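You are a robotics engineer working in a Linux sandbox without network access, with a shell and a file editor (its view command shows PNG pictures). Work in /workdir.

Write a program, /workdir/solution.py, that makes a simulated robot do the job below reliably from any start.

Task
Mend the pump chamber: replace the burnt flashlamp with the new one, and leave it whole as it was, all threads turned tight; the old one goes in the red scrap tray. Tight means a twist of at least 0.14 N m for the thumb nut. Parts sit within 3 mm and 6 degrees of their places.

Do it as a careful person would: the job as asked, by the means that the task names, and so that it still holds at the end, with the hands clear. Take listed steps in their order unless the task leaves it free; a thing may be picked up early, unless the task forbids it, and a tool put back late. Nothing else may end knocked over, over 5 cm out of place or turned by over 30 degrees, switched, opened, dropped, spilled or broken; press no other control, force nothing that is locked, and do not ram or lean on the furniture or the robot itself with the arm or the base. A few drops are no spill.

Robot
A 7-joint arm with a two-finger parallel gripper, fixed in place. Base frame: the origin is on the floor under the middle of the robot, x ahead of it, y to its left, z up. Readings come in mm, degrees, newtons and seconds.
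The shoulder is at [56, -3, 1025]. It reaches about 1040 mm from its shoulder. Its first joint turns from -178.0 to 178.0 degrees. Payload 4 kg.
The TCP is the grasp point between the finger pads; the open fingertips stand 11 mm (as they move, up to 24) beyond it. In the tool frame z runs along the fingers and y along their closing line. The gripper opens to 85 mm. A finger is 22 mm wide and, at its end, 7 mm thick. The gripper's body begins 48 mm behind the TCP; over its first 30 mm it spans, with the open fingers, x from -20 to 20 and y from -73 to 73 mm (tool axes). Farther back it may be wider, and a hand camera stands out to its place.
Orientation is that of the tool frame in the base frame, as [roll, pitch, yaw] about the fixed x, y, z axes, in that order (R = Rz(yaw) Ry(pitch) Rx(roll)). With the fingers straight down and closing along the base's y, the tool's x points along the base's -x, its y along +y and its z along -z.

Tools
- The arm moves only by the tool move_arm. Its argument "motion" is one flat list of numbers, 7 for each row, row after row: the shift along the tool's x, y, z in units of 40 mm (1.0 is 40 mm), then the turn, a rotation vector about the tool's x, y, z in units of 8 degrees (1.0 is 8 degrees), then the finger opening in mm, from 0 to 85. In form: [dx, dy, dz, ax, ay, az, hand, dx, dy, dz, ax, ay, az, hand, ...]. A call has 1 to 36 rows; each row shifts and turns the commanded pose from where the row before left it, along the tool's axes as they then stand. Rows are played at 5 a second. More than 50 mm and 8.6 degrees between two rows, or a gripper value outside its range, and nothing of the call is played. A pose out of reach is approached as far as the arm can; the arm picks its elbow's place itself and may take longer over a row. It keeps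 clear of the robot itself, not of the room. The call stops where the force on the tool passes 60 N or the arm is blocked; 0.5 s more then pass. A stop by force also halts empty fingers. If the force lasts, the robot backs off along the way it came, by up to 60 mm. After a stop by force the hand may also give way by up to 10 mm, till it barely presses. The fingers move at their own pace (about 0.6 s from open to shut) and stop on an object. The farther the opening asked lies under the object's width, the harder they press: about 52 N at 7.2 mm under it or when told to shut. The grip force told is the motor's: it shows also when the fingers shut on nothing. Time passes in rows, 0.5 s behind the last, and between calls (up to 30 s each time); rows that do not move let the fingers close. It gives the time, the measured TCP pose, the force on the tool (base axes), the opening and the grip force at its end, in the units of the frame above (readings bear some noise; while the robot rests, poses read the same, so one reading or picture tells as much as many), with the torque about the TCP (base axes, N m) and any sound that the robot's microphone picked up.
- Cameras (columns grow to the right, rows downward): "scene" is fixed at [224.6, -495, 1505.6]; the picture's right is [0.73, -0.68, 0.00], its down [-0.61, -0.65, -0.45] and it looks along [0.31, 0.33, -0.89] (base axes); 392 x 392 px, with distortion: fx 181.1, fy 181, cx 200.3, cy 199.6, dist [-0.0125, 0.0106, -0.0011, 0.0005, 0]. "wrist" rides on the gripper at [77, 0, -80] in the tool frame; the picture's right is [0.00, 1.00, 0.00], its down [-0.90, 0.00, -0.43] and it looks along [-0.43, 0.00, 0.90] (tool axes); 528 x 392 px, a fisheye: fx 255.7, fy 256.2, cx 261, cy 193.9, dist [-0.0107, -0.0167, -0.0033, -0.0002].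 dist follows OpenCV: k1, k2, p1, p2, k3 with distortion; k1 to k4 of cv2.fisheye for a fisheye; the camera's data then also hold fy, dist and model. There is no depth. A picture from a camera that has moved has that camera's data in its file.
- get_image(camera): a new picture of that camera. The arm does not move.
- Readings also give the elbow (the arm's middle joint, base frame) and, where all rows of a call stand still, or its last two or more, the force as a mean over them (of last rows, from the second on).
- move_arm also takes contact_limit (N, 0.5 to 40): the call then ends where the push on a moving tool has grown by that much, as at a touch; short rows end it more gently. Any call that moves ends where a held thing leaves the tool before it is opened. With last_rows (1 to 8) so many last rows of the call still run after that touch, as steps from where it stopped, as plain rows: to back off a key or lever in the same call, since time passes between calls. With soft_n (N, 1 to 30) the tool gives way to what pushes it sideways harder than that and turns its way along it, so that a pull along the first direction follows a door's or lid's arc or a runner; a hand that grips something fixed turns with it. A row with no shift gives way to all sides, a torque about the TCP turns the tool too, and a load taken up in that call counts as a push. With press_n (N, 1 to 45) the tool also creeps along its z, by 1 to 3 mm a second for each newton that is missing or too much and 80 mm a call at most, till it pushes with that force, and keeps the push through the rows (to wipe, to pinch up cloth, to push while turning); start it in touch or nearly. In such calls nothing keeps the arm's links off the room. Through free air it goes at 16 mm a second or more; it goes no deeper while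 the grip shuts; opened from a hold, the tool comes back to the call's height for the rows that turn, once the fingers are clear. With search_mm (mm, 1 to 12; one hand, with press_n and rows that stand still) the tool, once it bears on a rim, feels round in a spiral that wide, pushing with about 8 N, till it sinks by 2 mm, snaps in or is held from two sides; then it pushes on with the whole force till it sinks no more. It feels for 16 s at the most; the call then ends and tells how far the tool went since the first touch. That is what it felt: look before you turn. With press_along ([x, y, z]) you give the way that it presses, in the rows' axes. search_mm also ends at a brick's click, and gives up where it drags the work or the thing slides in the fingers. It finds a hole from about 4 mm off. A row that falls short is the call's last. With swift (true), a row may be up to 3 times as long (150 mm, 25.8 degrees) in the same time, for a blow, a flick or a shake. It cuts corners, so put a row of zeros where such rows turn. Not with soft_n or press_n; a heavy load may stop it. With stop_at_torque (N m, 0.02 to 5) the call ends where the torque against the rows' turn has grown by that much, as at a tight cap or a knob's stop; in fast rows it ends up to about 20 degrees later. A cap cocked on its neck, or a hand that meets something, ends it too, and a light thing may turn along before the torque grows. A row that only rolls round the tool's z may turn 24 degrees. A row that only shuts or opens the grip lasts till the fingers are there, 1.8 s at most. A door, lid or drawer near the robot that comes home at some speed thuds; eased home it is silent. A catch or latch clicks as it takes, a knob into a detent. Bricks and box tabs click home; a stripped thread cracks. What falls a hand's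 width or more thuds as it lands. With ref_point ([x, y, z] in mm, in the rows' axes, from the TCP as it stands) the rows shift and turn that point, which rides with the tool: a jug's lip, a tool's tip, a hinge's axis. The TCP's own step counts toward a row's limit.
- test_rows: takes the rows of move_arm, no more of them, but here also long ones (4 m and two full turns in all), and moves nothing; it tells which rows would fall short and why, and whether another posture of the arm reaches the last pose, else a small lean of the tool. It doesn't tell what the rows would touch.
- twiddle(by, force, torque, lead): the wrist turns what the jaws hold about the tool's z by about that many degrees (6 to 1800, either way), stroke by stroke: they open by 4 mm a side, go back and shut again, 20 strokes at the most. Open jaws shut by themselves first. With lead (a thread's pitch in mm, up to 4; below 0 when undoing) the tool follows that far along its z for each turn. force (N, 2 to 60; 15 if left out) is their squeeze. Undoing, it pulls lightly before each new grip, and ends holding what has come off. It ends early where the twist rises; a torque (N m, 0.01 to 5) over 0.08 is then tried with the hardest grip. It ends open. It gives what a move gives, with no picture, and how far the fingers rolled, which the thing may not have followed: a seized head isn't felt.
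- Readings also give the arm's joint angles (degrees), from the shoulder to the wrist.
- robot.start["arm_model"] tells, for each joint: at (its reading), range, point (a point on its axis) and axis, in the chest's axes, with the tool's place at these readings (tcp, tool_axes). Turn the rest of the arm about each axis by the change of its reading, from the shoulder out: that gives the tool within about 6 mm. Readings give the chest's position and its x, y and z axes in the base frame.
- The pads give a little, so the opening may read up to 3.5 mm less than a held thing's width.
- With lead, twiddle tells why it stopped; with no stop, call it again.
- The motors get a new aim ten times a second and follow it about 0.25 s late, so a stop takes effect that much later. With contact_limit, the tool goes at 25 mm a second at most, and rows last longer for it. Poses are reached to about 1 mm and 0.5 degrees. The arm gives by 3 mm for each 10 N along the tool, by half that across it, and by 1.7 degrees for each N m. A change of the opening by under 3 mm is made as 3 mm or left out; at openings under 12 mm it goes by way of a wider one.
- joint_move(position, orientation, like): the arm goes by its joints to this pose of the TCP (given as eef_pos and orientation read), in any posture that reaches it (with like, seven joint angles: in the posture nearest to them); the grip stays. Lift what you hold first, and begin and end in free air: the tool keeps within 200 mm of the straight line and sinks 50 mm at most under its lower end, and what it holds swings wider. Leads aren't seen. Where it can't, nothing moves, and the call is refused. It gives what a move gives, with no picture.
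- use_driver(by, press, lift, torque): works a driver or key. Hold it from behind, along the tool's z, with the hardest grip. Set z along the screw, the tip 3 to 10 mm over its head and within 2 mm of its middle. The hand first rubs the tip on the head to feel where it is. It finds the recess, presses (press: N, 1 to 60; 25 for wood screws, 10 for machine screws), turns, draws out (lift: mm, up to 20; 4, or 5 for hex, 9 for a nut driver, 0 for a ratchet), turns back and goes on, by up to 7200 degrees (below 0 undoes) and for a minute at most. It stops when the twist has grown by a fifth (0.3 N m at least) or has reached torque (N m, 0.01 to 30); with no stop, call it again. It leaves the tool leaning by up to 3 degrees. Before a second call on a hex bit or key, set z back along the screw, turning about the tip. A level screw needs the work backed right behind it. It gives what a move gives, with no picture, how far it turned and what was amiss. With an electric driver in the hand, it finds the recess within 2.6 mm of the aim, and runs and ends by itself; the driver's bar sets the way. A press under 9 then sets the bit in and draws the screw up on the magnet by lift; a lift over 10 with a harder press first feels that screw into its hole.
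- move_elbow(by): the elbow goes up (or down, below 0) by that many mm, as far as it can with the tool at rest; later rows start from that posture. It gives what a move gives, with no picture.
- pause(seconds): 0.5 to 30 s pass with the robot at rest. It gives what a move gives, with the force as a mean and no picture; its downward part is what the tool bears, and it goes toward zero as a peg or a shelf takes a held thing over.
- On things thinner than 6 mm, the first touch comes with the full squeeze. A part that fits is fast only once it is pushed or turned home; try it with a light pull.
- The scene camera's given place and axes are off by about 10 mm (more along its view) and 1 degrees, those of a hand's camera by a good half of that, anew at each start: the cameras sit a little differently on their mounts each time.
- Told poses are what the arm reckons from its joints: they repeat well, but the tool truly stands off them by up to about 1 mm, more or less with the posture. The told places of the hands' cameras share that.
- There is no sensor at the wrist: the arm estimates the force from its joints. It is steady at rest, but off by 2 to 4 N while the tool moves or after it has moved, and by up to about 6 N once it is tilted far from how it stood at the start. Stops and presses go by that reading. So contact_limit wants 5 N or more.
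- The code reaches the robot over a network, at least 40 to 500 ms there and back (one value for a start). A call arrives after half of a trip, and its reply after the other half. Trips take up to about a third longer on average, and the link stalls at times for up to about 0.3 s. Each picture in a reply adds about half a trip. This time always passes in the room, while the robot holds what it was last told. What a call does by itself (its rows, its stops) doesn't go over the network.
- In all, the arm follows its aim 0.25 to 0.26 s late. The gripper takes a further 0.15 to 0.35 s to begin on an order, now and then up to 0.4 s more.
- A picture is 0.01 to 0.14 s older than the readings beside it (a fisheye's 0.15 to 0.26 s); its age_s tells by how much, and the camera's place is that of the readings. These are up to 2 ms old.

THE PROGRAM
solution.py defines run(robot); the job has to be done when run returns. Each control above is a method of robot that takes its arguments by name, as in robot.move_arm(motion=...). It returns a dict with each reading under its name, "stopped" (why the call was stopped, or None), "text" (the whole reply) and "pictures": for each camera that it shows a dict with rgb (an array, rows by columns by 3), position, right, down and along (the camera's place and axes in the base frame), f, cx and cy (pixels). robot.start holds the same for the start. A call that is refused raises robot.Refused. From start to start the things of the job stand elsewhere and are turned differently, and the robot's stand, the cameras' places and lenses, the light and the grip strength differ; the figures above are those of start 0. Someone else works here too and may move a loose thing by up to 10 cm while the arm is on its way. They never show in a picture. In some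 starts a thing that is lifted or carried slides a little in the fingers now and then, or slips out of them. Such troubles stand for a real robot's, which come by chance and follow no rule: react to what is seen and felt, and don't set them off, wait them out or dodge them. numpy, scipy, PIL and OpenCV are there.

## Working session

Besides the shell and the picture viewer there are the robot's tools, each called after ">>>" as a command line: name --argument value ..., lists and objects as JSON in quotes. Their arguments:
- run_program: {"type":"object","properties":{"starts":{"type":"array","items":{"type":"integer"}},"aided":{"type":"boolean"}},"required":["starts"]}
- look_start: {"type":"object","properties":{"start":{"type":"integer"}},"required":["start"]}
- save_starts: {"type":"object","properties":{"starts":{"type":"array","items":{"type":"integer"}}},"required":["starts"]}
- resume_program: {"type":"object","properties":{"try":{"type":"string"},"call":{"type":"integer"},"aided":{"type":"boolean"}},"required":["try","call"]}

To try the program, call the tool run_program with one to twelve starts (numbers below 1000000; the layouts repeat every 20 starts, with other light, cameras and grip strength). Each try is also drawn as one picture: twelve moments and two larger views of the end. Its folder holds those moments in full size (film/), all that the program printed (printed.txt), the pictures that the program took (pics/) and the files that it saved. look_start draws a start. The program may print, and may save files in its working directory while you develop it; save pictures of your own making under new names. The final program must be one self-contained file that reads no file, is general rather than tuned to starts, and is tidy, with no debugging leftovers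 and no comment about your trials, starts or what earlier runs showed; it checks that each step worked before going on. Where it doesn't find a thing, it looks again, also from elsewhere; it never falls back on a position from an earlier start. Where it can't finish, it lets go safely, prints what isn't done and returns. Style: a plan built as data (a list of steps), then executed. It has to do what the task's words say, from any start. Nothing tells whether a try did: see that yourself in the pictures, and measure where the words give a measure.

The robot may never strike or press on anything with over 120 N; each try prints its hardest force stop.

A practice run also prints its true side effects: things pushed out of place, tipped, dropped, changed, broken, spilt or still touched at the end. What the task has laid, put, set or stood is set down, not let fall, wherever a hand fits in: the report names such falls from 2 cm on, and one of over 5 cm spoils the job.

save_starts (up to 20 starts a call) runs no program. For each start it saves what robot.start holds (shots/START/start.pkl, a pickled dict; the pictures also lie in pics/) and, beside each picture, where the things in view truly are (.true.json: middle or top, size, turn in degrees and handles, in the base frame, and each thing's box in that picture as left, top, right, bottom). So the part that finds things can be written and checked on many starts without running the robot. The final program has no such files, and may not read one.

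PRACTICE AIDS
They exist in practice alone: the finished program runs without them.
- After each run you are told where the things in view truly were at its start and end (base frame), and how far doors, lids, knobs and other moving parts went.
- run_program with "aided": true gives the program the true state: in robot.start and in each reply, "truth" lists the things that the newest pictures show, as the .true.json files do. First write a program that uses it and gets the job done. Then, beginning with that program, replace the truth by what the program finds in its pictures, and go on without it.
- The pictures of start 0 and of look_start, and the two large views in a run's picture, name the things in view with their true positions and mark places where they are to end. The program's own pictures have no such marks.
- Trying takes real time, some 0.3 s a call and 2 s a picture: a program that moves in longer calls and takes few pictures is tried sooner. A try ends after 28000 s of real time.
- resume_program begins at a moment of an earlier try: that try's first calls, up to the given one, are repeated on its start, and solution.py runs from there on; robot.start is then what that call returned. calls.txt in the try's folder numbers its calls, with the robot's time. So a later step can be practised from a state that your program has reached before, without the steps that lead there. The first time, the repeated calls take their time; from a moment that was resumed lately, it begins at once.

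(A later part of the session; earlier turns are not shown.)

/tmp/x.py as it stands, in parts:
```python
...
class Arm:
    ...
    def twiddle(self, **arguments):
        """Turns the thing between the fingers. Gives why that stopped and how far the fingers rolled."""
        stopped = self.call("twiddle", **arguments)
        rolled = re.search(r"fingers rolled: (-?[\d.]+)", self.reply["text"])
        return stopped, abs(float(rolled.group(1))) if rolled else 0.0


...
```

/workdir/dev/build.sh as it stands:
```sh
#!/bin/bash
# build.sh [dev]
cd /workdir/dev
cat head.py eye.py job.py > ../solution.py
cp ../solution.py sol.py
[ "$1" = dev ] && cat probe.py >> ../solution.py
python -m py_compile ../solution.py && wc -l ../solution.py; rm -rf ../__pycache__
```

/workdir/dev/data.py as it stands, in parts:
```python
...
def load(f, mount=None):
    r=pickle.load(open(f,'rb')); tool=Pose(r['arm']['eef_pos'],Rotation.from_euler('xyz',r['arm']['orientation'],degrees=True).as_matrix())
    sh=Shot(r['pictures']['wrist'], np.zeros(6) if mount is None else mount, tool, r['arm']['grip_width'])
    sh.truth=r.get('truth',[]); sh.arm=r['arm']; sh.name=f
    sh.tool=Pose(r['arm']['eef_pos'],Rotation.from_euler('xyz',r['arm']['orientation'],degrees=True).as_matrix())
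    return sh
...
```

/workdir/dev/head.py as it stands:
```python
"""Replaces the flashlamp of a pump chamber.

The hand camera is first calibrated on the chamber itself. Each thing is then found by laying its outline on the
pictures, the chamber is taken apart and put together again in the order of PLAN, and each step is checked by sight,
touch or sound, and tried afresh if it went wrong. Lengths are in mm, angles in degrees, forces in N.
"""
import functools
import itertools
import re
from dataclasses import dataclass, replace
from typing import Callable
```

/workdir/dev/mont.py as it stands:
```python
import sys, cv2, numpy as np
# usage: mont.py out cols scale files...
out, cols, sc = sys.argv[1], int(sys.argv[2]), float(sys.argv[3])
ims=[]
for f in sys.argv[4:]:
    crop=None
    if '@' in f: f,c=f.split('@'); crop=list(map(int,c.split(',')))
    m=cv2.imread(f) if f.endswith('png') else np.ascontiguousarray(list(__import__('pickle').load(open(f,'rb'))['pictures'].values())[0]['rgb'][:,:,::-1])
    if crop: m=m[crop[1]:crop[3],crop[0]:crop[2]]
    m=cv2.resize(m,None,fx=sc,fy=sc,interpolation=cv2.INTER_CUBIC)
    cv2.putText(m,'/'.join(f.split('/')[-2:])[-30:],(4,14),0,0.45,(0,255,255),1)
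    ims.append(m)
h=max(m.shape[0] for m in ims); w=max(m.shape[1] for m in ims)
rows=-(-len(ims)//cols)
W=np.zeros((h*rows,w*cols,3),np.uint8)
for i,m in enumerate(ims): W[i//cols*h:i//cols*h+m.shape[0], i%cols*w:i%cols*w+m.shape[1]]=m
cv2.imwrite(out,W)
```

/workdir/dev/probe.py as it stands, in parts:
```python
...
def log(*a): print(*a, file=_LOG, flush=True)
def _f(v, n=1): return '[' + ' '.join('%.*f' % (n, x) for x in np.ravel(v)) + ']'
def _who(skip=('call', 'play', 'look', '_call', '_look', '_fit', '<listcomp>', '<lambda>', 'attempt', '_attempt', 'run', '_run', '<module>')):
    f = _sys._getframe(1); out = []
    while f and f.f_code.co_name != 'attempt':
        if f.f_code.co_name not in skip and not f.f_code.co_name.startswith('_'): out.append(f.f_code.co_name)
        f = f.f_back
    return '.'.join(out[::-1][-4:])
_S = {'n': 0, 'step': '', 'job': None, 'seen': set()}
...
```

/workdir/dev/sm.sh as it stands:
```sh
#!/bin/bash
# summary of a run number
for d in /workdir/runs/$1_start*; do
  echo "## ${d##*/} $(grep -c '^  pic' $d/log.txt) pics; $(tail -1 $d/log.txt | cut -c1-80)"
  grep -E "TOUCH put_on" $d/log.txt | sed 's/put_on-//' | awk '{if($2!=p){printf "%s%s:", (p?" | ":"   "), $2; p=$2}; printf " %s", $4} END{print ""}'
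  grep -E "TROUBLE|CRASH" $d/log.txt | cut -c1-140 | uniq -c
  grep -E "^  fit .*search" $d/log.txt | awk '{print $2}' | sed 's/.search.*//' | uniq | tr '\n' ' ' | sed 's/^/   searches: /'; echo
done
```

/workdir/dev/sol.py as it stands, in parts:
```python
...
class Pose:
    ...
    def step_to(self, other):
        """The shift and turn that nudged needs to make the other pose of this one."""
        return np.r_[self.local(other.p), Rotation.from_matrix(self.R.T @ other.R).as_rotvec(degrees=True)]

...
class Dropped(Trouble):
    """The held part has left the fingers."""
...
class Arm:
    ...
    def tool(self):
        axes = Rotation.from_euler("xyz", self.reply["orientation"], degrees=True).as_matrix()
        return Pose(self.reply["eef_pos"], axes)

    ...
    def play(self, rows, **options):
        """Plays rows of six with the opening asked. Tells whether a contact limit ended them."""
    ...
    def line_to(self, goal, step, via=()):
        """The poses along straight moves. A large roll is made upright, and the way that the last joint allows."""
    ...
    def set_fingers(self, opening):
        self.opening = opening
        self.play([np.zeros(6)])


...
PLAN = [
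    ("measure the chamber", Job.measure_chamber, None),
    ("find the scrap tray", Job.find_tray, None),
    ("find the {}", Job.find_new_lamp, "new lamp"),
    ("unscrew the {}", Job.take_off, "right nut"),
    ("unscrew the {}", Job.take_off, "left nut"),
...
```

```bash
cd /workdir/runs/022_start203; awk '{print $4}' calls.txt | sort | uniq -c; ls pics | wc -l; ls pics | head -4; python - <<'EOF'
import json,glob
prev=None
for f in sorted(glob.glob('pics/*wrist.json')):
    d=json.load(open(f)); print(f[5:8],[round(v) for v in d['position']],end='; ')
EOF
```

```text
    142 get_image
      2 joint_move
    274 move_arm
     15 twiddle
288
000_scene.json
000_scene.png
000_wrist.json
000_wrist.png
000 [289, -88, 1271]; 003 [476, -22, 1290]; 005 [506, 55, 1290]; 008 [487, -113, 1200]; 011 [538, -165, 1171]; 013 [509, -158, 1139]; 016 [546, -109, 1135]; 018 [510, -63, 1135]; 021 [571, -166, 1135]; 023 [572, -52, 1134]; 026 [456, -110, 1145]; 029 [510, -88, 1123]; 031 [510, -166, 1123]; 034 [510, -246, 1123]; 038 [417, -170, 1256]; 040 [422, -401, 1258]; 043 [419, -170, 1257]; 045 [424, -402, 1256]; 050 [510, -286, 1147]; 051 [510, -286, 1147]; 054 [509, -286, 1112]; 056 [509, -286, 1082]; 063 [432, -209, 1093]; 066 [477, -357, 1020]; 072 [475, -358, 1042]; 075 [510, -88, 1146]; 076 [510, -88, 1146]; 078 [510, -88, 1112]; 081 [510, -88, 1082]; 088 [441, -48, 1094]; 092 [449, -399, 1036]; 097 [448, -403, 1041]; 102 [509, -187, 1125]; 103 [509, -187, 1125]; 105 [509, -186, 1090]; 107 [510, -186, 1049]; 109 [510, -186, 1049]; 112 [352, -186, 1034]; 117 [351, -186, 1071]; 122 [509, -187, 1117]; 123 [509, -187, 1117]; 125 [510, -186, 1083]; 127 [510, -187, 1049]; 129 [510, -187, 1049]; 132 [428, -189, 1061]; 137 [428, -189, 1063]; 142 [510, -121, 1119]; 143 [510, -121, 1119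]; 145 [510, -122, 1084]; 147 [510, -122, 1055]; 149 [510, -122, 1056]; 152 [424, -100, 1062]; 157 [424, -99, 1049]; 161 [510, -252, 1120]; 162 [510, -252, 1120]; 164 [509, -252, 1084]; 166 [510, -251, 1056]; 168 [510, -251, 1056]; 171 [419, -320, 1062]; 176 [417, -320, 1049]; 181 [510, -187, 1109]; 182 [510, -187, 1109]; 185 [510, -187, 1072]; 187 [509, -188, 1050]; 189 [510, -188, 1050]; 192 [471, -497, 1047]; 194 [470, -498, 1037]; 199 [469, -497, 1036]; 205 [344, -482, 1084]; 206 [344, -482, 1084]; 208 [344, -482, 1048]; 210 [345, -480, 1027]; 212 [345, -480, 1027]; 216 [509, -185, 1079]; 225 [510, -186, 1101]; 230 [510, -32, 1101]; 235 [417, -320, 1080]; 236 [417, -320, 1080]; 238 [416, -320, 1046]; 240 [417, -320, 1016]; 242 [417, -320, 1016]; 246 [510, -251, 1085]; 253 [510, -250, 1105]; 266 [423, -97, 1082]; 267 [423, -97, 1082]; 269 [423, -99, 1045]; 271 [423, -98, 1016]; 273 [423, -98, 1016]; 278 [510, -122, 1085]; 287 [510, -122, 1105]; 298 [427, -188, 1092]; 299 [427, -188, 1092]; 301 [428, -189, 1057]; 303 [428, -189, 1025]; 306 [428, -189, 1025]; 312 [330, -165, 1119]; 314 [481, -211, 1119]; 316 [527, -59, 1119]; 318 [375, -13, 1119]; 322 [428, -188, 1092]; 323 [428, -188, 1092]; 325 [429, -188, 1057]; 327 [429, -189, 1025]; 330 [429, -188, 1025]; 336 [329, -165, 1119]; 338 [480, -210, 1118]; 340 [525, -59, 1121]; 342 [374, -13, 1119]; 346 [427, -188, 1092]; 347 [427, -188, 1092]; 349 [428, -188, 1058]; 351 [429, -188, 1026]; 353 [428, -188, 1026]; 358 [510, -187, 1103]; 362 [510, -187, 1061]; 368 [510, -188, 1099]; 373 [350, -186, 1101]; 374 [350, -186, 1101]; 376 [352, -186, 1066]; 378 [350, -186, 1024]; 380 [350, -186, 1024]; 383 [511, -188, 1129]; 393 [509, -187, 1099]; 398 [449, -398, 1073]; 399 [449, -398, 1073]; 401 [448, -400, 1038]; 403 [448, -400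, 1008]; 405 [448, -400, 1008]; 408 [509, -87, 1115]; 415 [510, -87, 1109]; 429 [510, -88, 1131]; 432 [474, -357, 1074]; 433 [474, -357, 1074]; 435 [475, -358, 1039]; 437 [475, -358, 1008]; 439 [475, -358, 1008]; 443 [510, -286, 1116]; 458 [510, -286, 1132]; 462 [418, -168, 1256]; 464 [424, -402, 1257]; 467 [483, -354, 1193]; 469 [486, -464, 1192]; 472 [337, -100, 1254]; 
```

View /workdir/runs/022_start203/film.png

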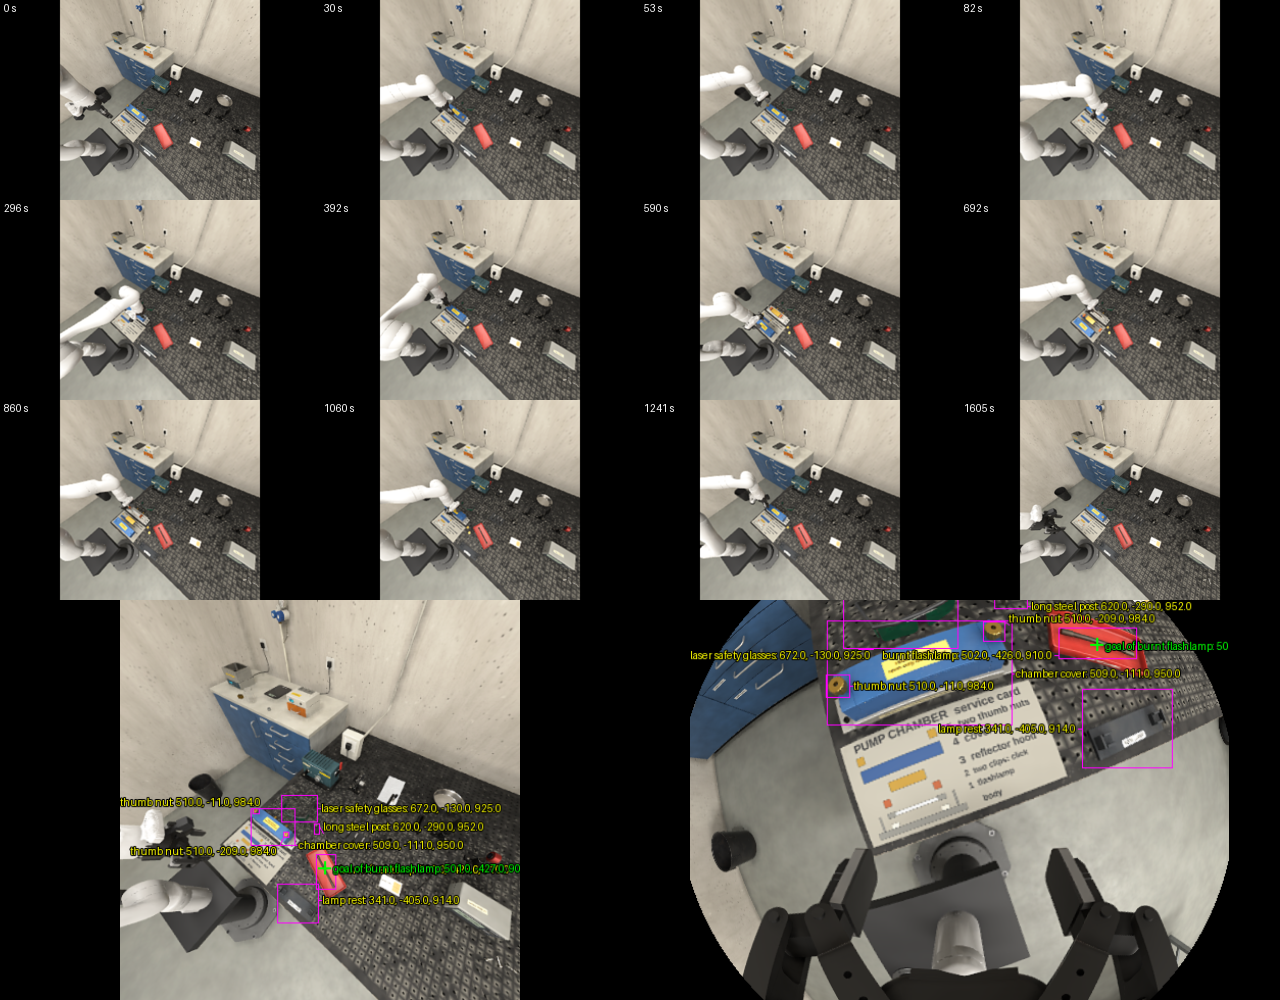

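```bash
cd /workdir/runs/022_start203; python ../../dev/mont.py /workdir/m.png 3 0.8 pics/{303,306,312,327,330,336,351,353,358}_wrist.png; sed -n 268,325p calls.txt | awk '{printf "%s:%s:%s ", $1,$2,substr($4,1,1)}'; ls pics | sed -n '/^30[3-9]\|^31[0-2]/p' | tr '\n' ' '
```

```text
268:896.8:m 269:897.3:g 270:898.1:g 271:901.0:m 272:901.4:g 273:904.3:m 274:904.8:g 275:906.6:m 276:907.1:g 277:909.1:m 278:910.7:m 279:912.4:m 280:915.3:m 281:917.4:m 282:917.8:g 283:921.6:m 284:922.1:g 285:925.9:m 286:926.5:g 287:930.4:m 288:930.9:g 289:941.8:m 290:943.6:m 291:945.0:m 292:945.6:g 293:946.3:g 294:949.2:m 295:949.8:g 296:952.7:m 297:953.1:g 298:954.9:m 299:955.4:g 300:957.3:m 301:959.0:m 302:960.6:m 303:963.3:m 304:965.3:m 305:965.8:g 306:969.7:m 307:970.2:g 308:974.1:m 309:974.6:g 310:978.5:m 311:979.0:g 312:990.3:m 313:992.2:m 314:993.6:m 315:994.0:g 316:994.8:g 317:997.7:m 318:998.2:g 319:1001.2:m 320:1001.8:g 321:1003.7:m 322:1004.2:g 323:1006.1:m 324:1007.7:m 325:1010.5:m 303_wrist.json 303_wrist.png 306_wrist.json 306_wrist.png 312_wrist.json 312_wrist.png 
```

View /workdir/m.png

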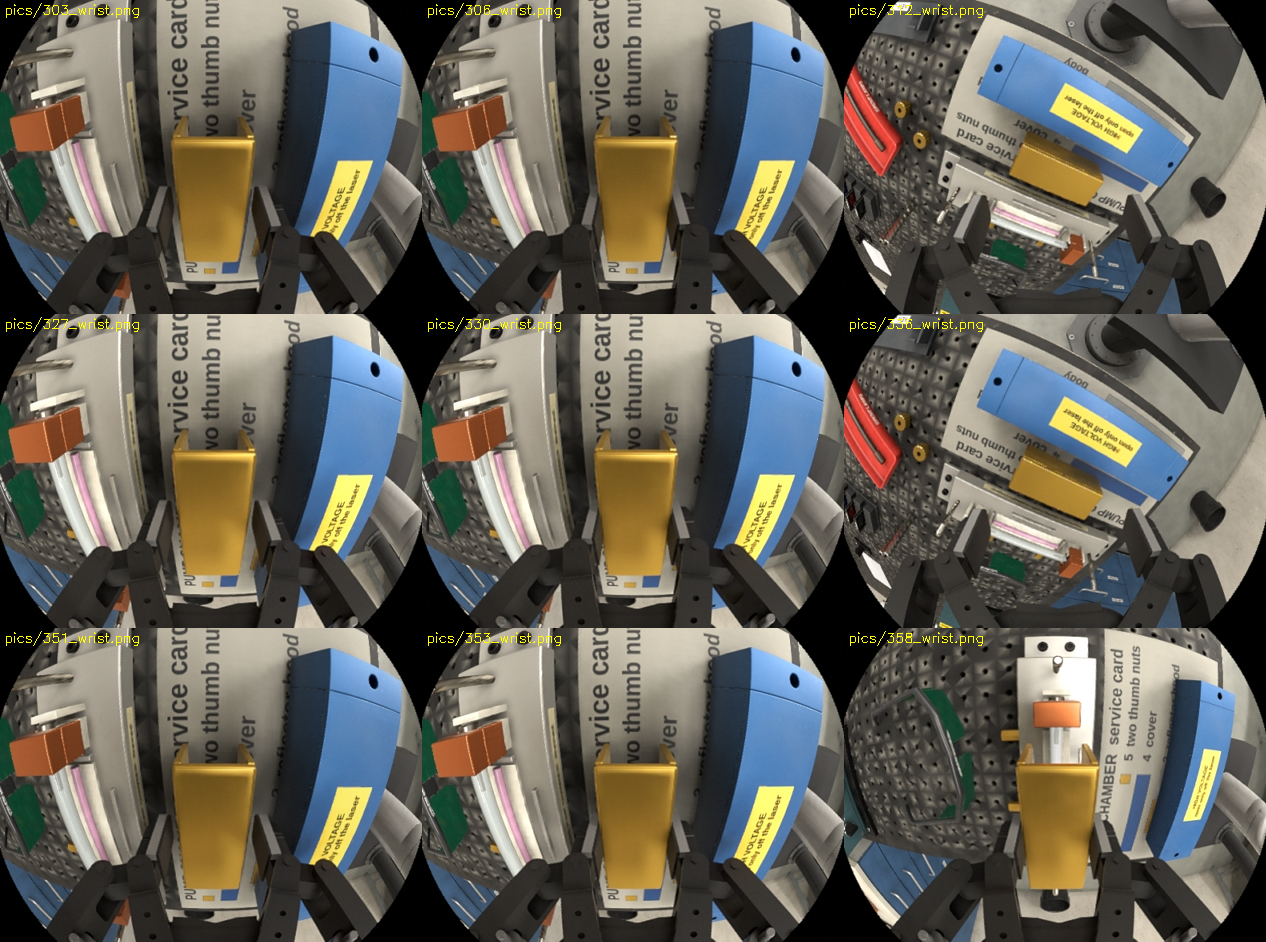

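```bash
cd /workdir/dev; ./build.sh dev
```

```text
1725 ../solution.py
```

>>> run_program --starts '[203,212,214,215]' --aided true

```text
start 203: the program ran to its end; ended at 1608 s after 429 calls; force stops 0; side effects: none; picture: runs/023_start203/film.png
truly, at the start (base frame, mm): new flashlamp middle [341.0, -405.0, 926.0], turned -87.0 degrees; chamber cover middle [510.0, -110.0, 950.0], turned -90.0 degrees; thumb nut middle [510.0, -11.0, 984.0], turned -90.0 degrees; thumb nut middle [510.0, -209.0, 984.0], turned -90.0 degrees; red scrap tray top [501.0, -427.0, 904.0], turned -114.0 degrees; laser safety glasses middle [672.0, -130.0, 925.0], turned -80.0 degrees; long steel post middle [620.0, -290.0, 952.0], turned -90.0 degrees; lamp rest middle [341.0, -405.0, 914.0], turned -87.0 degrees
truly, at the end (base frame, mm): chamber cover middle [510.0, -111.0, 950.0], turned -90.0 degrees; thumb nut middle [510.0, -11.0, 984.0], turned 75.0 degrees; thumb nut middle [510.0, -209.0, 984.0], turned 65.0 degrees; burnt flashlamp middle [503.0, -427.0, 910.0], turned -114.0 degrees; red scrap tray top [501.0, -427.0, 904.0], turned -114.0 degrees; laser safety glasses middle [672.0, -130.0, 925.0], turned -80.0 degrees; lamp rest middle [341.0, -405.0, 914.0], turned -87.0 degrees; long steel post middle [620.0, -290.0, 952.0], turned -90.0 degrees
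truly, parts that move: laser power knob turns from 0 (shut) to 270 (open) degrees: 135 at the start, 135 to 135 on the way, 135 at the end; laser switch turns from 0 (shut) to 90 (open) degrees: 0 at the start, 0 to 0 on the way, 0 at the end; post holder thumbscrew turns from 0 (shut) to 360 (open) degrees: 0 at the start, 0 to 0 on the way, 0 at the end
The flashlamp is replaced, the chamber is whole and the burnt lamp lies in the scrap tray.

start 212: the program ran to its end; ended at 1337 s after 400 calls; force stops 0; side effects: none; picture: runs/023_start212/film.png
truly, at the start (base frame, mm): new flashlamp middle [533.0, -176.0, 926.0], turned -84.0 degrees; chamber cover middle [660.0, 90.0, 950.0], turned -90.0 degrees; thumb nut middle [660.0, 189.0, 984.0], turned -90.0 degrees; thumb nut middle [660.0, -9.0, 984.0], turned -90.0 degrees; red scrap tray top [671.0, -185.0, 904.0], turned -91.0 degrees; lamp rest middle [533.0, -176.0, 914.0], turned -84.0 degrees
truly, at the end (base frame, mm): chamber cover middle [660.0, 90.0, 950.0], turned -90.0 degrees; thumb nut middle [660.0, 189.0, 984.0], turned 66.0 degrees; thumb nut middle [660.0, -9.0, 984.0], turned 63.0 degrees; burnt flashlamp middle [672.0, -185.0, 910.0], turned -90.0 degrees; red scrap tray top [671.0, -185.0, 904.0], turned -91.0 degrees; lamp rest middle [533.0, -176.0, 914.0], turned -84.0 degrees; laser safety glasses middle [822.0, 70.0, 925.0], turned -80.0 degrees; long steel post middle [770.0, -90.0, 952.0], turned -90.0 degrees; scrap tray middle [671.0, -185.0, 911.0], turned -91.0 degrees
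truly, parts that move: laser power knob turns from 0 (shut) to 270 (open) degrees: 135 at the start, 135 to 135 on the way, 135 at the end; laser switch turns from 0 (shut) to 90 (open) degrees: 0 at the start, 0 to 0 on the way, 0 at the end; post holder thumbscrew turns from 0 (shut) to 360 (open) degrees: 0 at the start, 0 to 0 on the way, 0 at the end
The flashlamp is replaced, the chamber is whole and the burnt lamp lies in the scrap tray.

start 214: the program ran to its end; ended at 1444 s after 375 calls; force stops 0; side effects: none; picture: runs/023_start214/film.png
truly, at the start (base frame, mm): new flashlamp middle [388.0, -261.0, 926.0], turned -93.0 degrees; chamber cover middle [510.0, 40.0, 950.0], turned -90.0 degrees; thumb nut middle [510.0, 139.0, 984.0], turned -90.0 degrees; thumb nut middle [510.0, -59.0, 984.0], turned -90.0 degrees; red scrap tray top [516.0, -276.0, 904.0], turned -71.0 degrees; lamp rest middle [388.0, -261.0, 914.0], turned -93.0 degrees; long steel post middle [620.0, -140.0, 952.0], turned -90.0 degrees; laser safety glasses middle [672.0, 20.0, 925.0], turned -80.0 degrees; scrap tray middle [516.0, -276.0, 911.0], turned -71.0 degrees; short steel post middle [690.0, -180.0, 940.0], turned -90.0 degrees
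truly, at the end (base frame, mm): chamber cover middle [510.0, 40.0, 950.0], turned -90.0 degrees; thumb nut middle [510.0, 139.0, 984.0], turned 85.0 degrees; thumb nut middle [510.0, -59.0, 984.0], turned 69.0 degrees; burnt flashlamp middle [515.0, -275.0, 910.0], turned -71.0 degrees; red scrap tray top [516.0, -276.0, 904.0], turned -71.0 degrees; lamp rest middle [387.0, -261.0, 914.0], turned -93.0 degrees; laser safety glasses middle [672.0, 20.0, 925.0], turned -80.0 degrees; long steel post middle [620.0, -140.0, 952.0], turned -90.0 degrees; scrap tray middle [516.0, -276.0, 911.0], turned -71.0 degrees
truly, parts that move: laser power knob turns from 0 (shut) to 270 (open) degrees: 135 at the start, 135 to 135 on the way, 135 at the end; laser switch turns from 0 (shut) to 90 (open) degrees: 0 at the start, 0 to 0 on the way, 0 at the end; post holder thumbscrew turns from 0 (shut) to 360 (open) degrees: 0 at the start, 0 to 0 on the way, 0 at the end; filter wheel turns from 0 (shut) to 270 (open) degrees: 0 at the start, 0 to 0 on the way, 0 at the end
The flashlamp is replaced, the chamber is whole and the burnt lamp lies in the scrap tray.

start 215: the program ran to its end; ended at 1559 s after 372 calls; force stops 0; side effects: none; picture: runs/023_start215/film.png
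truly, at the start (base frame, mm): new flashlamp middle [320.0, -201.0, 926.0], turned -86.0 degrees; chamber cover middle [460.0, 90.0, 950.0], turned -90.0 degrees; thumb nut middle [460.0, 189.0, 984.0], turned -90.0 degrees; thumb nut middle [460.0, -9.0, 984.0], turned -90.0 degrees; red scrap tray top [483.0, -202.0, 904.0], turned 81.0 degrees; long steel post middle [570.0, -90.0, 952.0], turned -90.0 degrees; lamp rest middle [320.0, -201.0, 914.0], turned -86.0 degrees; scrap tray middle [483.0, -202.0, 911.0], turned 81.0 degrees; laser safety glasses middle [622.0, 70.0, 925.0], turned -80.0 degrees; short steel post middle [640.0, -130.0, 940.0], turned -90.0 degrees; grey glass filter middle [650.0, -221.0, 931.0], turned -90.0 degrees; red glass filter middle [650.0, -256.0, 931.0], turned -90.0 degrees; filter rack middle [650.0, -250.0, 913.0], turned -90.0 degrees; blue glass filter middle [650.0, -291.0, 931.0], turned -90.0 degrees
truly, at the end (base frame, mm): chamber cover middle [460.0, 90.0, 950.0], turned -90.0 degrees; thumb nut middle [460.0, 189.0, 984.0], turned 81.0 degrees; thumb nut middle [460.0, -9.0, 984.0], turned 72.0 degrees; burnt flashlamp middle [484.0, -201.0, 910.0], turned -99.0 degrees; red scrap tray top [483.0, -202.0, 904.0], turned 81.0 degrees; laser safety glasses middle [622.0, 70.0, 925.0], turned -80.0 degrees; lamp rest middle [320.0, -200.0, 914.0], turned -86.0 degrees; long steel post middle [570.0, -90.0, 952.0], turned -90.0 degrees; scrap tray middle [483.0, -202.0, 911.0], turned 81.0 degrees
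truly, parts that move: laser power knob turns from 0 (shut) to 270 (open) degrees: 135 at the start, 135 to 135 on the way, 135 at the end; laser switch turns from 0 (shut) to 90 (open) degrees: 0 at the start, 0 to 0 on the way, 0 at the end; post holder thumbscrew turns from 0 (shut) to 360 (open) degrees: 0 at the start, 0 to 0 on the way, 0 at the end
The flashlamp is replaced, the chamber is whole and the burnt lamp lies in the scrap tray.
```

```bash
cd /workdir/dev; ./sm.sh 023; awk '/=== STEP/{st=$3} st=="put_on-hood"' ../runs/023_start203/log.txt | grep -vE "identify|take_stock|look_from|^  pic|views_round" | sed 's/\[-*1[78][0-9.]* -*[0-9.]* /[/' | cut -c1-200 | head -44
```

```text
## 023_start203 138 pics; END
   newlamp: -0.2 | rightclip: 10.9 10.6 0.9 | leftclip: 0.9 | hood: -0.2 | cover: -0.3 | leftnut: 0.4 | rightnut: 0.4
   searches: search.find_loose.take_stock.fit in_tray 
## 023_start212 131 pics; END
   newlamp: -0.6 | rightclip: 1.4 | leftclip: 1.2 | hood: -0.0 | cover: -0.1 | leftnut: 0.6 | rightnut: -0.2
      1 !!! TROUBLE put_on-hood it slipped out of the fingers
   searches: search.find_loose.take_stock.fit in_tray 
## 023_start214 122 pics; END
   newlamp: -1.7 | rightclip: 1.2 | leftclip: 1.0 | hood: 0.2 | cover: -0.4 | leftnut: -1.2 | rightnut: 0.1
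   searches: in_tray 
## 023_start215 122 pics; END
   newlamp: -0.4 | rightclip: 1.0 | leftclip: 1.1 | hood: 0.6 | cover: -0.7 | leftnut: -0.0 | rightnut: 0.5
   searches: in_tray 
=== STEP put_on-hood
    reach_for.travel.cross_to.follow 910.0 [509.5 -44.5 1037.2] [-90.3] F [-0 -1 -0] w 0.0 32.7  
    reach_for.travel.cross_to.follow 912.1 [427.6 -112.5 1037.0] [-90.3] F [1 -0 0] w 0.0 32.4  
    fetch.reach_for.travel.set_fingers 913.8 [427.9 -112.1 1036.9] [-90.3] F [1 -0 0] w 52.0 0.1  
    reach_for.travel.go.follow 915.2 [427.4 -111.3 1011.0] [-90.3] F [1 -1 1] w 52.0 0.0  
  fit approach.there.confirm.fit share 1.00 step [-0.3 -0.3 0.5 0.0 -0.0 0.4] at [427.8 -111.7 921.3] yaw 90.1 
    reach_for.approach.go.follow 919.4 [428.0 -112.2 977.9] [-89.8] F [1 -1 1] w 52.0 0.1  
        truth ('reflector hood', (411.0, -164.0, 921.0), -90.0, 0)
  fit approach.there.confirm.fit share 0.00 step [0.0 0.0 0.0 0.0 0.0 0.0] at [427.8 -111.7 921.3] yaw 90.1 
    reach_for.approach.go.follow 922.2 [427.9 -111.6 1011.1] [-89.8] F [2 -1 -0] w 52.0 0.1  
    slide_free.travel.cross_to.follow 978.9 [411.0 -163.2 1036.4] [-0.1] F [-0 -0 0] w 84.8 0.0  
    reach_for.slide_free.travel.set_fingers 981.0 [410.9 -163.2 1036.4] [0.0] F [-0 -0 0] w 0.0 40.7  
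    slide_free.travel.go.follow 982.6 [410.0 -164.2 989.9] [-0.1] F [1 -2 1] w 0.0 40.3  
    fetch.reach_for.slide_free.sink 986.7 [410.5 -164.7 965.2] [0.0] F [0 -2 2] w 0.0 40.2 stopped in row 15: the force on the tool changed by as much as was asked; the commanded po 
    fetch.reach_for.slide_free.drag 989.4 [425.6 -164.4 965.0] [-0.1] F [-1 -1 8] w 0.0 40.0  
    reach_for.slide_free.go.follow 991.2 [426.3 -164.2 986.3] [0.0] F [0 -1 -1] w 0.0 39.4  
        truth ('reflector hood', (426.0, -163.0, 921.0), -90.0, 0)
    reach_for.travel.cross_to.follow 1025.6 [425.4 -163.8 1036.4] [-90.3] F [0 -0 1] w 85.2 0.0  
    fetch.reach_for.travel.set_fingers 1027.2 [425.4 -163.8 1036.2] [-90.2] F [0 -0 0] w 52.4 0.0  
    reach_for.travel.go.follow 1028.6 [425.4 -162.9 1012.6] [-90.2] F [1 0 0] w 52.4 0.1  
  fit approach.there.confirm.fit share 0.99 step [-0.3 -0.5 0.5 -0.0 -0.0 0.1] at [425.9 -163.7 921.3] yaw 89.8 
    reach_for.approach.go.follow 1032.2 [425.6 -164.0 977.3] [-90.2] F [0 2 1] w 52.4 0.1  
  fit approach.there.confirm.fit share 0.97 step [-0.0 -0.2 0.2 0.0 0.0 -0.1] at [426.1 -163.7 921.6] yaw 89.8 
    reach_for.approach.go.follow 1035.5 [426.7 -163.4 944.0] [-90.2] F [1 -0 1] w 52.4 0.1  
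  fit reach_for.approach.confirm.fit share 0.94 step [-0.3 -0.0 -0.2 0.0 0.0 -0.0] at [426.2 -164.0 921.4] yaw 89.7 
    fetch.reach_for.pick_up.set_fingers 1037.8 [426.8 -163.5 944.3] [-90.2] F [1 -0 1] w 40.0 44.8  
        truth ('reflector hood', (427.0, -163.0, 921.0), -90.0, 0)
  fit fetch.reach_for.pick_up.fit share 0.89 step [0.1 0.4 -0.0 0.0 0.0 -0.0] at [426.5 -163.9 921.4] yaw 89.8 
    reach_for.pick_up.go.follow 1040.2 [426.1 -163.4 954.1] [-90.2] F [1 -1 -1] w 40.0 44.0  
    put_on.insert.cross_to.follow 1041.9 [426.6 -163.6 981.5] [-90.2] F [1 -1 -1] w 40.0 44.6  
    put_on.insert.cross_to.follow 1045.5 [510.9 -109.9 1021.4] [-90.2] F [-0 0 -1] w 40.0 44.5  
        truth ('reflector hood', (510.0, -110.0, 998.0), -90.0, 0)
  fit put_on.insert.check_load.fit share 0.86 step [-0.2 0.2 0.1 -0.0 0.3 0.0] at [510.2 -110.5 998.6] yaw 89.8 
    put_on.insert.go.follow 1050.4 [510.8 -110.4 977.8] [-89.7] F [-0 -0 0] w 40.0 44.8  
    insert.line_up.go.follow 1052.0 [510.9 -110.1 978.8] [-90.2] F [-0 -0 -0] w 40.0 44.2  
    insert.line_up.go.follow 1053.5 [509.8 -110.3 977.9] [-89.8] F [-1 -1 -1] w 40.0 44.4  
    insert.line_up.go.follow 1054.9 [509.8 -110.3 978.3] [-89.8] F [-1 -1 -1] w 40.0 44.8  
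    put_on.insert.lower_onto.sink 1057.3 [510.5 -110.3 969.1] [-89.8] F [-0 -1 1] w 40.0 44.8 stopped in row 7: the force on the tool changed by as much as was asked; the commanded pos 
  TOUCH put_on-hood h -0.2 off aim [-0.1 -0.3] off seat [-0.1 -0.3]
    put_on.let_go.set_fingers 1059.0 [510.5 -110.3 969.1] [-89.8] F [-1 -1 1] w 52.4 0.1  
    put_on.let_go.go.follow 1060.9 [509.8 -110.4 1006.6] [-89.8] F [1 0 -0] w 52.4 0.1  
    is_seated.travel.go.follow 1062.3 [510.2 -111.1 1018.7] [-90.3] F [-0 0 -0] w 52.4 0.0  
  fit put_on.is_seated.fit share 0.87 step [-0.1 -0.3 0.3 0.2 0.6 0.2] at [510.2 -110.6 946.6] yaw 90.2 
```

```bash
cd /workdir; cat > solution.py <<'EOF'
def show(r):
    print([l[:230] for l in r["text"].splitlines() if l.startswith(("clock", "eef_pos", "contact_force", "grip_width", "grasp_force", "stopped", "heard"))], r["stopped"])
def run(robot):
    show(robot.start)
    show(robot.move_arm(motion=[0, 0, -0.125, 0, 0, 0, 30] * 2 + [0, 0, 0, 0, 0, 0, 30]))
    show(robot.move_arm(motion=[0, 0, -0.35, 0, 0, 0, 30] * 2 + [0, 0, 0, 0, 0, 0, 30]))
    robot.get_image(camera="wrist")
EOF
```

```text
(no output)
```

>>> resume_program --try "022_start203" --call 277 --aided true

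```text
start 203: the program ran to its end; ended at 914 s after 3 calls; force stops 0; side effects: none; picture: runs/024_start203/film.png
truly, at the start (base frame, mm): new flashlamp middle [341.0, -405.0, 926.0], turned -87.0 degrees; chamber cover middle [510.0, -110.0, 950.0], turned -90.0 degrees; thumb nut middle [510.0, -11.0, 984.0], turned -90.0 degrees; thumb nut middle [510.0, -209.0, 984.0], turned -90.0 degrees; red scrap tray top [501.0, -427.0, 904.0], turned -114.0 degrees; laser safety glasses middle [672.0, -130.0, 925.0], turned -80.0 degrees; long steel post middle [620.0, -290.0, 952.0], turned -90.0 degrees; lamp rest middle [341.0, -405.0, 914.0], turned -87.0 degrees
truly, at the end (base frame, mm): new flashlamp middle [510.0, -110.0, 950.0], turned -90.0 degrees; reflector hood middle [428.0, -111.0, 921.0], turned -90.0 degrees; chamber cover middle [352.0, -110.0, 925.0], turned -90.0 degrees; contact clip middle [510.0, -45.0, 954.0], turned -90.0 degrees; thumb nut middle [449.0, -322.0, 910.0], turned 90.0 degrees; contact clip middle [510.0, -175.0, 954.0], turned -90.0 degrees; thumb nut middle [476.0, -281.0, 910.0], turned 82.0 degrees; burnt flashlamp middle [502.0, -426.0, 910.0], turned -114.0 degrees; red scrap tray top [501.0, -427.0, 904.0], turned -114.0 degrees; laser safety glasses middle [672.0, -130.0, 925.0], turned -80.0 degrees; long steel post middle [620.0, -290.0, 952.0], turned -90.0 degrees; lamp rest middle [341.0, -405.0, 914.0], turned -87.0 degrees; scrap tray middle [501.0, -427.0, 911.0], turned -114.0 degrees; short steel post middle [690.0, -330.0, 940.0], turned -90.0 degrees; grey glass filter middle [700.0, -421.0, 931.0], turned -90.0 degrees; laser power knob middle [864.0, -110.0, 955.0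], turned to 135.0 degrees (shut 0.0, open 270.0)
truly, parts that move: laser power knob turns from 0 (shut) to 270 (open) degrees: 135 at the start, 135 to 135 on the way, 135 at the end; laser switch turns from 0 (shut) to 90 (open) degrees: 0 at the start, 0 to 0 on the way, 0 at the end; post holder thumbscrew turns from 0 (shut) to 360 (open) degrees: 0 at the start, 0 to 0 on the way, 0 at the end
['clock: 909.1', 'eef_pos: [428.1, -112.4, 954.6]', 'contact_force: [1.3, -0.5, -0.8]', 'grip_width: 40.0', 'grasp_force: 45.6'] None
['clock: 910.8', 'eef_pos: [428.5, -112.5, 965.0]', 'contact_force: [-0.2, -0.3, -0.3]', 'grip_width: 30.0', 'grasp_force: 0.1', 'stopped in row 3: the held thing left the tool; the commanded pose is now the measured one'] stopped in row 3: the held thing left the tool; the commanded pose is now the measured one
['clock: 912.5', 'eef_pos: [428.4, -112.4, 993.2]', 'contact_force: [0.8, -0.6, -0.6]', 'grip_width: 30.0', 'grasp_force: 0.0'] None
```

```bash
cd /workdir; dev/build.sh >/dev/null; awk 'NR>1{printf "%s%s(%.0f) ", $1,substr($4,1,1),$2-p} {p=$2}' runs/022_start203/calls.txt | tr ' ' '\n' | sed -n '43,85p;355,420p' | tr '\n' ' '; echo; echo; awk 'NR>1{printf "%s%s(%.0f) ", $1,substr($4,1,1),$2-p} {p=$2}' runs/023_start203/calls.txt | tr ' ' '\n' | sed -n '43,85p;355,416p' | tr '\n' ' '
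```

```text
44g(0) 45t(64) 46t(70) 47t(68) 48g(0) 49m(2) 50m(8) 51g(0) 52m(2) 53m(2) 54m(2) 55m(2) 56g(1) 57m(2) 58m(3) 59g(0) 60g(1) 61m(3) 62g(1) 63m(3) 64g(0) 65t(64) 66t(70) 67t(68) 68g(0) 69m(3) 70m(9) 71m(2) 72g(1) 73m(2) 74m(2) 75m(2) 76m(2) 77g(0) 78m(2) 79m(3) 80m(2) 81g(0) 82g(1) 83m(3) 84g(0) 85m(3) 86g(0) 356m(4) 357m(1) 358m(2) 359m(2) 360g(0) 361m(2) 362m(3) 363m(2) 364m(2) 365g(0) 366g(1) 367m(3) 368g(0) 369m(3) 370g(0) 371m(2) 372g(1) 373m(2) 374m(8) 375g(1) 376m(2) 377m(1) 378m(1) 379m(1) 380m(2) 381m(2) 382g(0) 383m(2) 384m(3) 385t(60) 386t(63) 387t(66) 388t(12) 389m(2) 390m(2) 391m(2) 392g(0) 393m(3) 394m(2) 395g(0) 396g(1) 397m(3) 398g(0) 399m(3) 400g(1) 401m(2) 402g(0) 403m(2) 404m(2) 405m(3) 406g(0) 407m(2) 408m(2) 409m(1) 410m(4) 411t(63) 412t(60) 413t(55) 414t(26) 415t(12) 416m(1) 417m(2) 418m(1) 419g(0) 420m(2) 421m(4) 

44g(0) 45t(64) 46t(71) 47t(68) 48g(0) 49m(2) 50m(8) 51g(0) 52m(2) 53m(2) 54m(2) 55m(2) 56g(0) 57m(2) 58m(3) 59g(1) 60g(1) 61m(3) 62g(1) 63m(3) 64g(0) 65t(63) 66t(70) 67t(68) 68g(0) 69m(2) 70m(8) 71m(2) 72g(0) 73m(2) 74m(3) 75m(2) 76m(2) 77g(0) 78m(2) 79m(3) 80m(2) 81g(1) 82g(1) 83m(3) 84g(0) 85m(3) 86g(0) 356g(1) 357m(5) 358m(1) 359m(4) 360m(2) 361m(2) 362g(0) 363m(2) 364m(3) 365m(2) 366m(2) 367g(0) 368g(1) 369m(3) 370g(0) 371m(3) 372g(1) 373m(2) 374g(0) 375m(2) 376m(8) 377g(0) 378m(2) 379m(3) 380t(60) 381t(74) 382t(54) 383t(12) 384m(1) 385m(2) 386m(2) 387g(0) 388m(3) 389m(2) 390g(0) 391g(1) 392m(3) 393g(0) 394m(3) 395g(1) 396m(2) 397g(1) 398m(2) 399m(2) 400m(3) 401g(1) 402m(2) 403m(2) 404m(1) 405m(1) 406m(3) 407t(63) 408t(72) 409t(52) 410t(12) 411m(2) 412m(2) 413m(2) 414m(2) 415g(0) 416m(2) 417m(4) 
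```

```bash
cd /workdir; cat > solution.py <<'EOF'
def show(r):
    print([l[:200] for l in r["text"].splitlines() if l.startswith(("clock", "eef_pos", "contact_force", "stopped", "heard", "fingers"))])
def run(robot):
    show(robot.start)
    for _ in range(5):
        show(robot.twiddle(by=1800, force=30, lead=1, torque=0.3))
EOF
```

```text
(no output)
```

>>> resume_program --try "022_start203" --call 410

```text
start 203: the program ran to its end; ended at 1180 s after 5 calls; force stops 0; side effects: none; picture: runs/025_start203/film.png
truly, at the start (base frame, mm): new flashlamp middle [341.0, -405.0, 926.0], turned -87.0 degrees; chamber cover middle [510.0, -110.0, 950.0], turned -90.0 degrees; thumb nut middle [510.0, -11.0, 984.0], turned -90.0 degrees; thumb nut middle [510.0, -209.0, 984.0], turned -90.0 degrees; red scrap tray top [501.0, -427.0, 904.0], turned -114.0 degrees; laser safety glasses middle [672.0, -130.0, 925.0], turned -80.0 degrees; long steel post middle [620.0, -290.0, 952.0], turned -90.0 degrees; lamp rest middle [341.0, -405.0, 914.0], turned -87.0 degrees
truly, at the end (base frame, mm): new flashlamp middle [511.0, -110.0, 950.0], turned -90.0 degrees; reflector hood middle [433.0, -97.0, 934.0], turned 1.0 degrees; chamber cover middle [342.0, -122.0, 925.0], turned -82.0 degrees; contact clip middle [510.0, -45.0, 954.0], turned -90.0 degrees; thumb nut middle [449.0, -322.0, 910.0], turned 90.0 degrees; contact clip middle [510.0, -175.0, 954.0], turned -90.0 degrees; thumb nut middle [476.0, -281.0, 910.0], turned 82.0 degrees; burnt flashlamp middle [502.0, -426.0, 910.0], turned -114.0 degrees; red scrap tray top [501.0, -427.0, 904.0], turned -114.0 degrees; lamp rest middle [341.0, -405.0, 914.0],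 turned -87.0 degrees; scrap tray middle [501.0, -427.0, 911.0], turned -114.0 degrees; laser safety glasses middle [672.0, -130.0, 925.0], turned -80.0 degrees; long steel post middle [620.0, -290.0, 952.0], turned -90.0 degrees; short steel post middle [690.0, -330.0, 940.0], turned -90.0 degrees
truly, parts that move: laser power knob turns from 0 (shut) to 270 (open) degrees: 135 at the start, 135 to 135 on the way, 135 at the end; laser switch turns from 0 (shut) to 90 (open) degrees: 0 at the start, 0 to 0 on the way, 0 at the end
['clock: 1167.0', 'eef_pos: [277.5, -171.4, 1022.2]', 'contact_force: [0.2, 0.5, 0.7]']
['clock: 1169.8', 'eef_pos: [277.6, -171.4, 1022.3]', 'contact_force: [0.2, 0.6, 0.7]', 'fingers rolled: 0.0', 'stopped: the jaws are shut, and hold nothing']
['clock: 1172.3', 'eef_pos: [277.6, -171.4, 1022.3]', 'contact_force: [0.2, 0.6, 0.7]', 'fingers rolled: 0.0', 'stopped: the jaws are shut, and hold nothing']
['clock: 1174.8', 'eef_pos: [277.6, -171.4, 1022.3]', 'contact_force: [0.2, 0.6, 0.7]', 'fingers rolled: 0.0', 'stopped: the jaws are shut, and hold nothing']
['clock: 1177.3', 'eef_pos: [277.6, -171.4, 1022.3]', 'contact_force: [0.2, 0.6, 0.7]', 'fingers rolled: 0.0', 'stopped: the jaws are shut, and hold nothing']
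['clock: 1179.9', 'eef_pos: [277.6, -171.4, 1022.3]', 'contact_force: [0.2, 0.6, 0.6]', 'fingers rolled: 0.0', 'stopped: the jaws are shut, and hold nothing']
```

```bash
cd /workdir/dev; cat > inject.py <<'EOF'


# ======== dev: deliberate drops (never in the final program)
_STEPS = ['take_off-rightnut', 'take_off-leftnut', 'take_off-cover', 'take_off-hood', 'take_off-leftclip', 'take_off-rightclip', 'scrap-burntlamp',
          'put_on-newlamp', 'put_on-rightclip', 'put_on-leftclip', 'put_on-hood', 'put_on-cover', 'put_on-leftnut', 'put_on-rightnut']
_I = {}
_follow0 = Arm.follow
def _follow(self, poses, **options):
    job = _S['job']
    if 'rng' not in _I:
        _I['rng'] = np.random.default_rng(int(self.robot.start['pictures']['wrist']['rgb'].astype(int).sum()) + SALT)
        _I['plan'] = set(_I['rng'].choice(_STEPS, DROPS, replace=False).tolist()); log('INJECT PLAN', _I['plan'])
    if job.held and _S['step'] in _I['plan'] and _sys._getframe(1).f_code.co_name == 'cross_to' and np.linalg.norm((poses[-1].p - poses[0].p)[:2]) > 20:
        _I['plan'].discard(_S['step'])
        rows = [a.step_to(b) / [40, 40, 40, 8, 8, 8] for a, b in zip(poses, poses[1:])]
        k = int(_I['rng'].integers(0, len(rows) + 1)); wide = min(self.width + 9, 85)
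        if k: self.play(rows[:k])
        squeeze, self.opening = self.opening, wide
        self.play((rows[k:k + 3] + [np.zeros(6)] * 3)[:4])
        self.set_fingers(squeeze); log('!!! INJECTED', _S['step'], 'row', k, 'of', len(rows), _f(self.tool.p))
        if self.width > squeeze + 2: return _follow0(self, self.line_to(poses[-1], 15), **options)
        raise Dropped('injected')
    return _follow0(self, poses, **options)
Arm.follow = _follow
EOF
cat > build.sh <<'EOF'
#!/bin/bash
# build.sh [dev | inject DROPS SALT]
cd /workdir/dev
cat head.py eye.py job.py > ../solution.py
cp ../solution.py sol.py
[ -n "$1" ] && cat probe.py >> ../solution.py
[ "$1" = inject ] && { echo "DROPS, SALT = $2, $3" >> ../solution.py; cat inject.py >> ../solution.py; }
python -m py_compile ../solution.py && wc -l ../solution.py; rm -rf ../__pycache__
EOF
sed -i "s/'_call', '_look',/'_call', '_look', 'follow',/" probe.py
cat > sm.sh <<'EOF'
#!/bin/bash
# summary of a run number
for d in /workdir/runs/$1_start*; do
  echo "## ${d##*/} $(grep -c '^  pic' $d/log.txt) pics; $(tail -1 $d/log.txt | cut -c1-60) $(cut -c1-70 $d/printed.txt | grep -v '^The flashlamp')"
  grep -E "TROUBLE|CRASH" $d/log.txt | cut -c13-110 | sed 's/ injected/*/' | uniq -c | sed 's/^ *1 //; s/^ *//' | tr '\n' '|'; echo
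  grep -E "stopped" $d/log.txt | grep -vE "as much as was asked|left the tool" | cut -c1-220
done
EOF
./build.sh inject 3 0
```

```text
1750 ../solution.py
```

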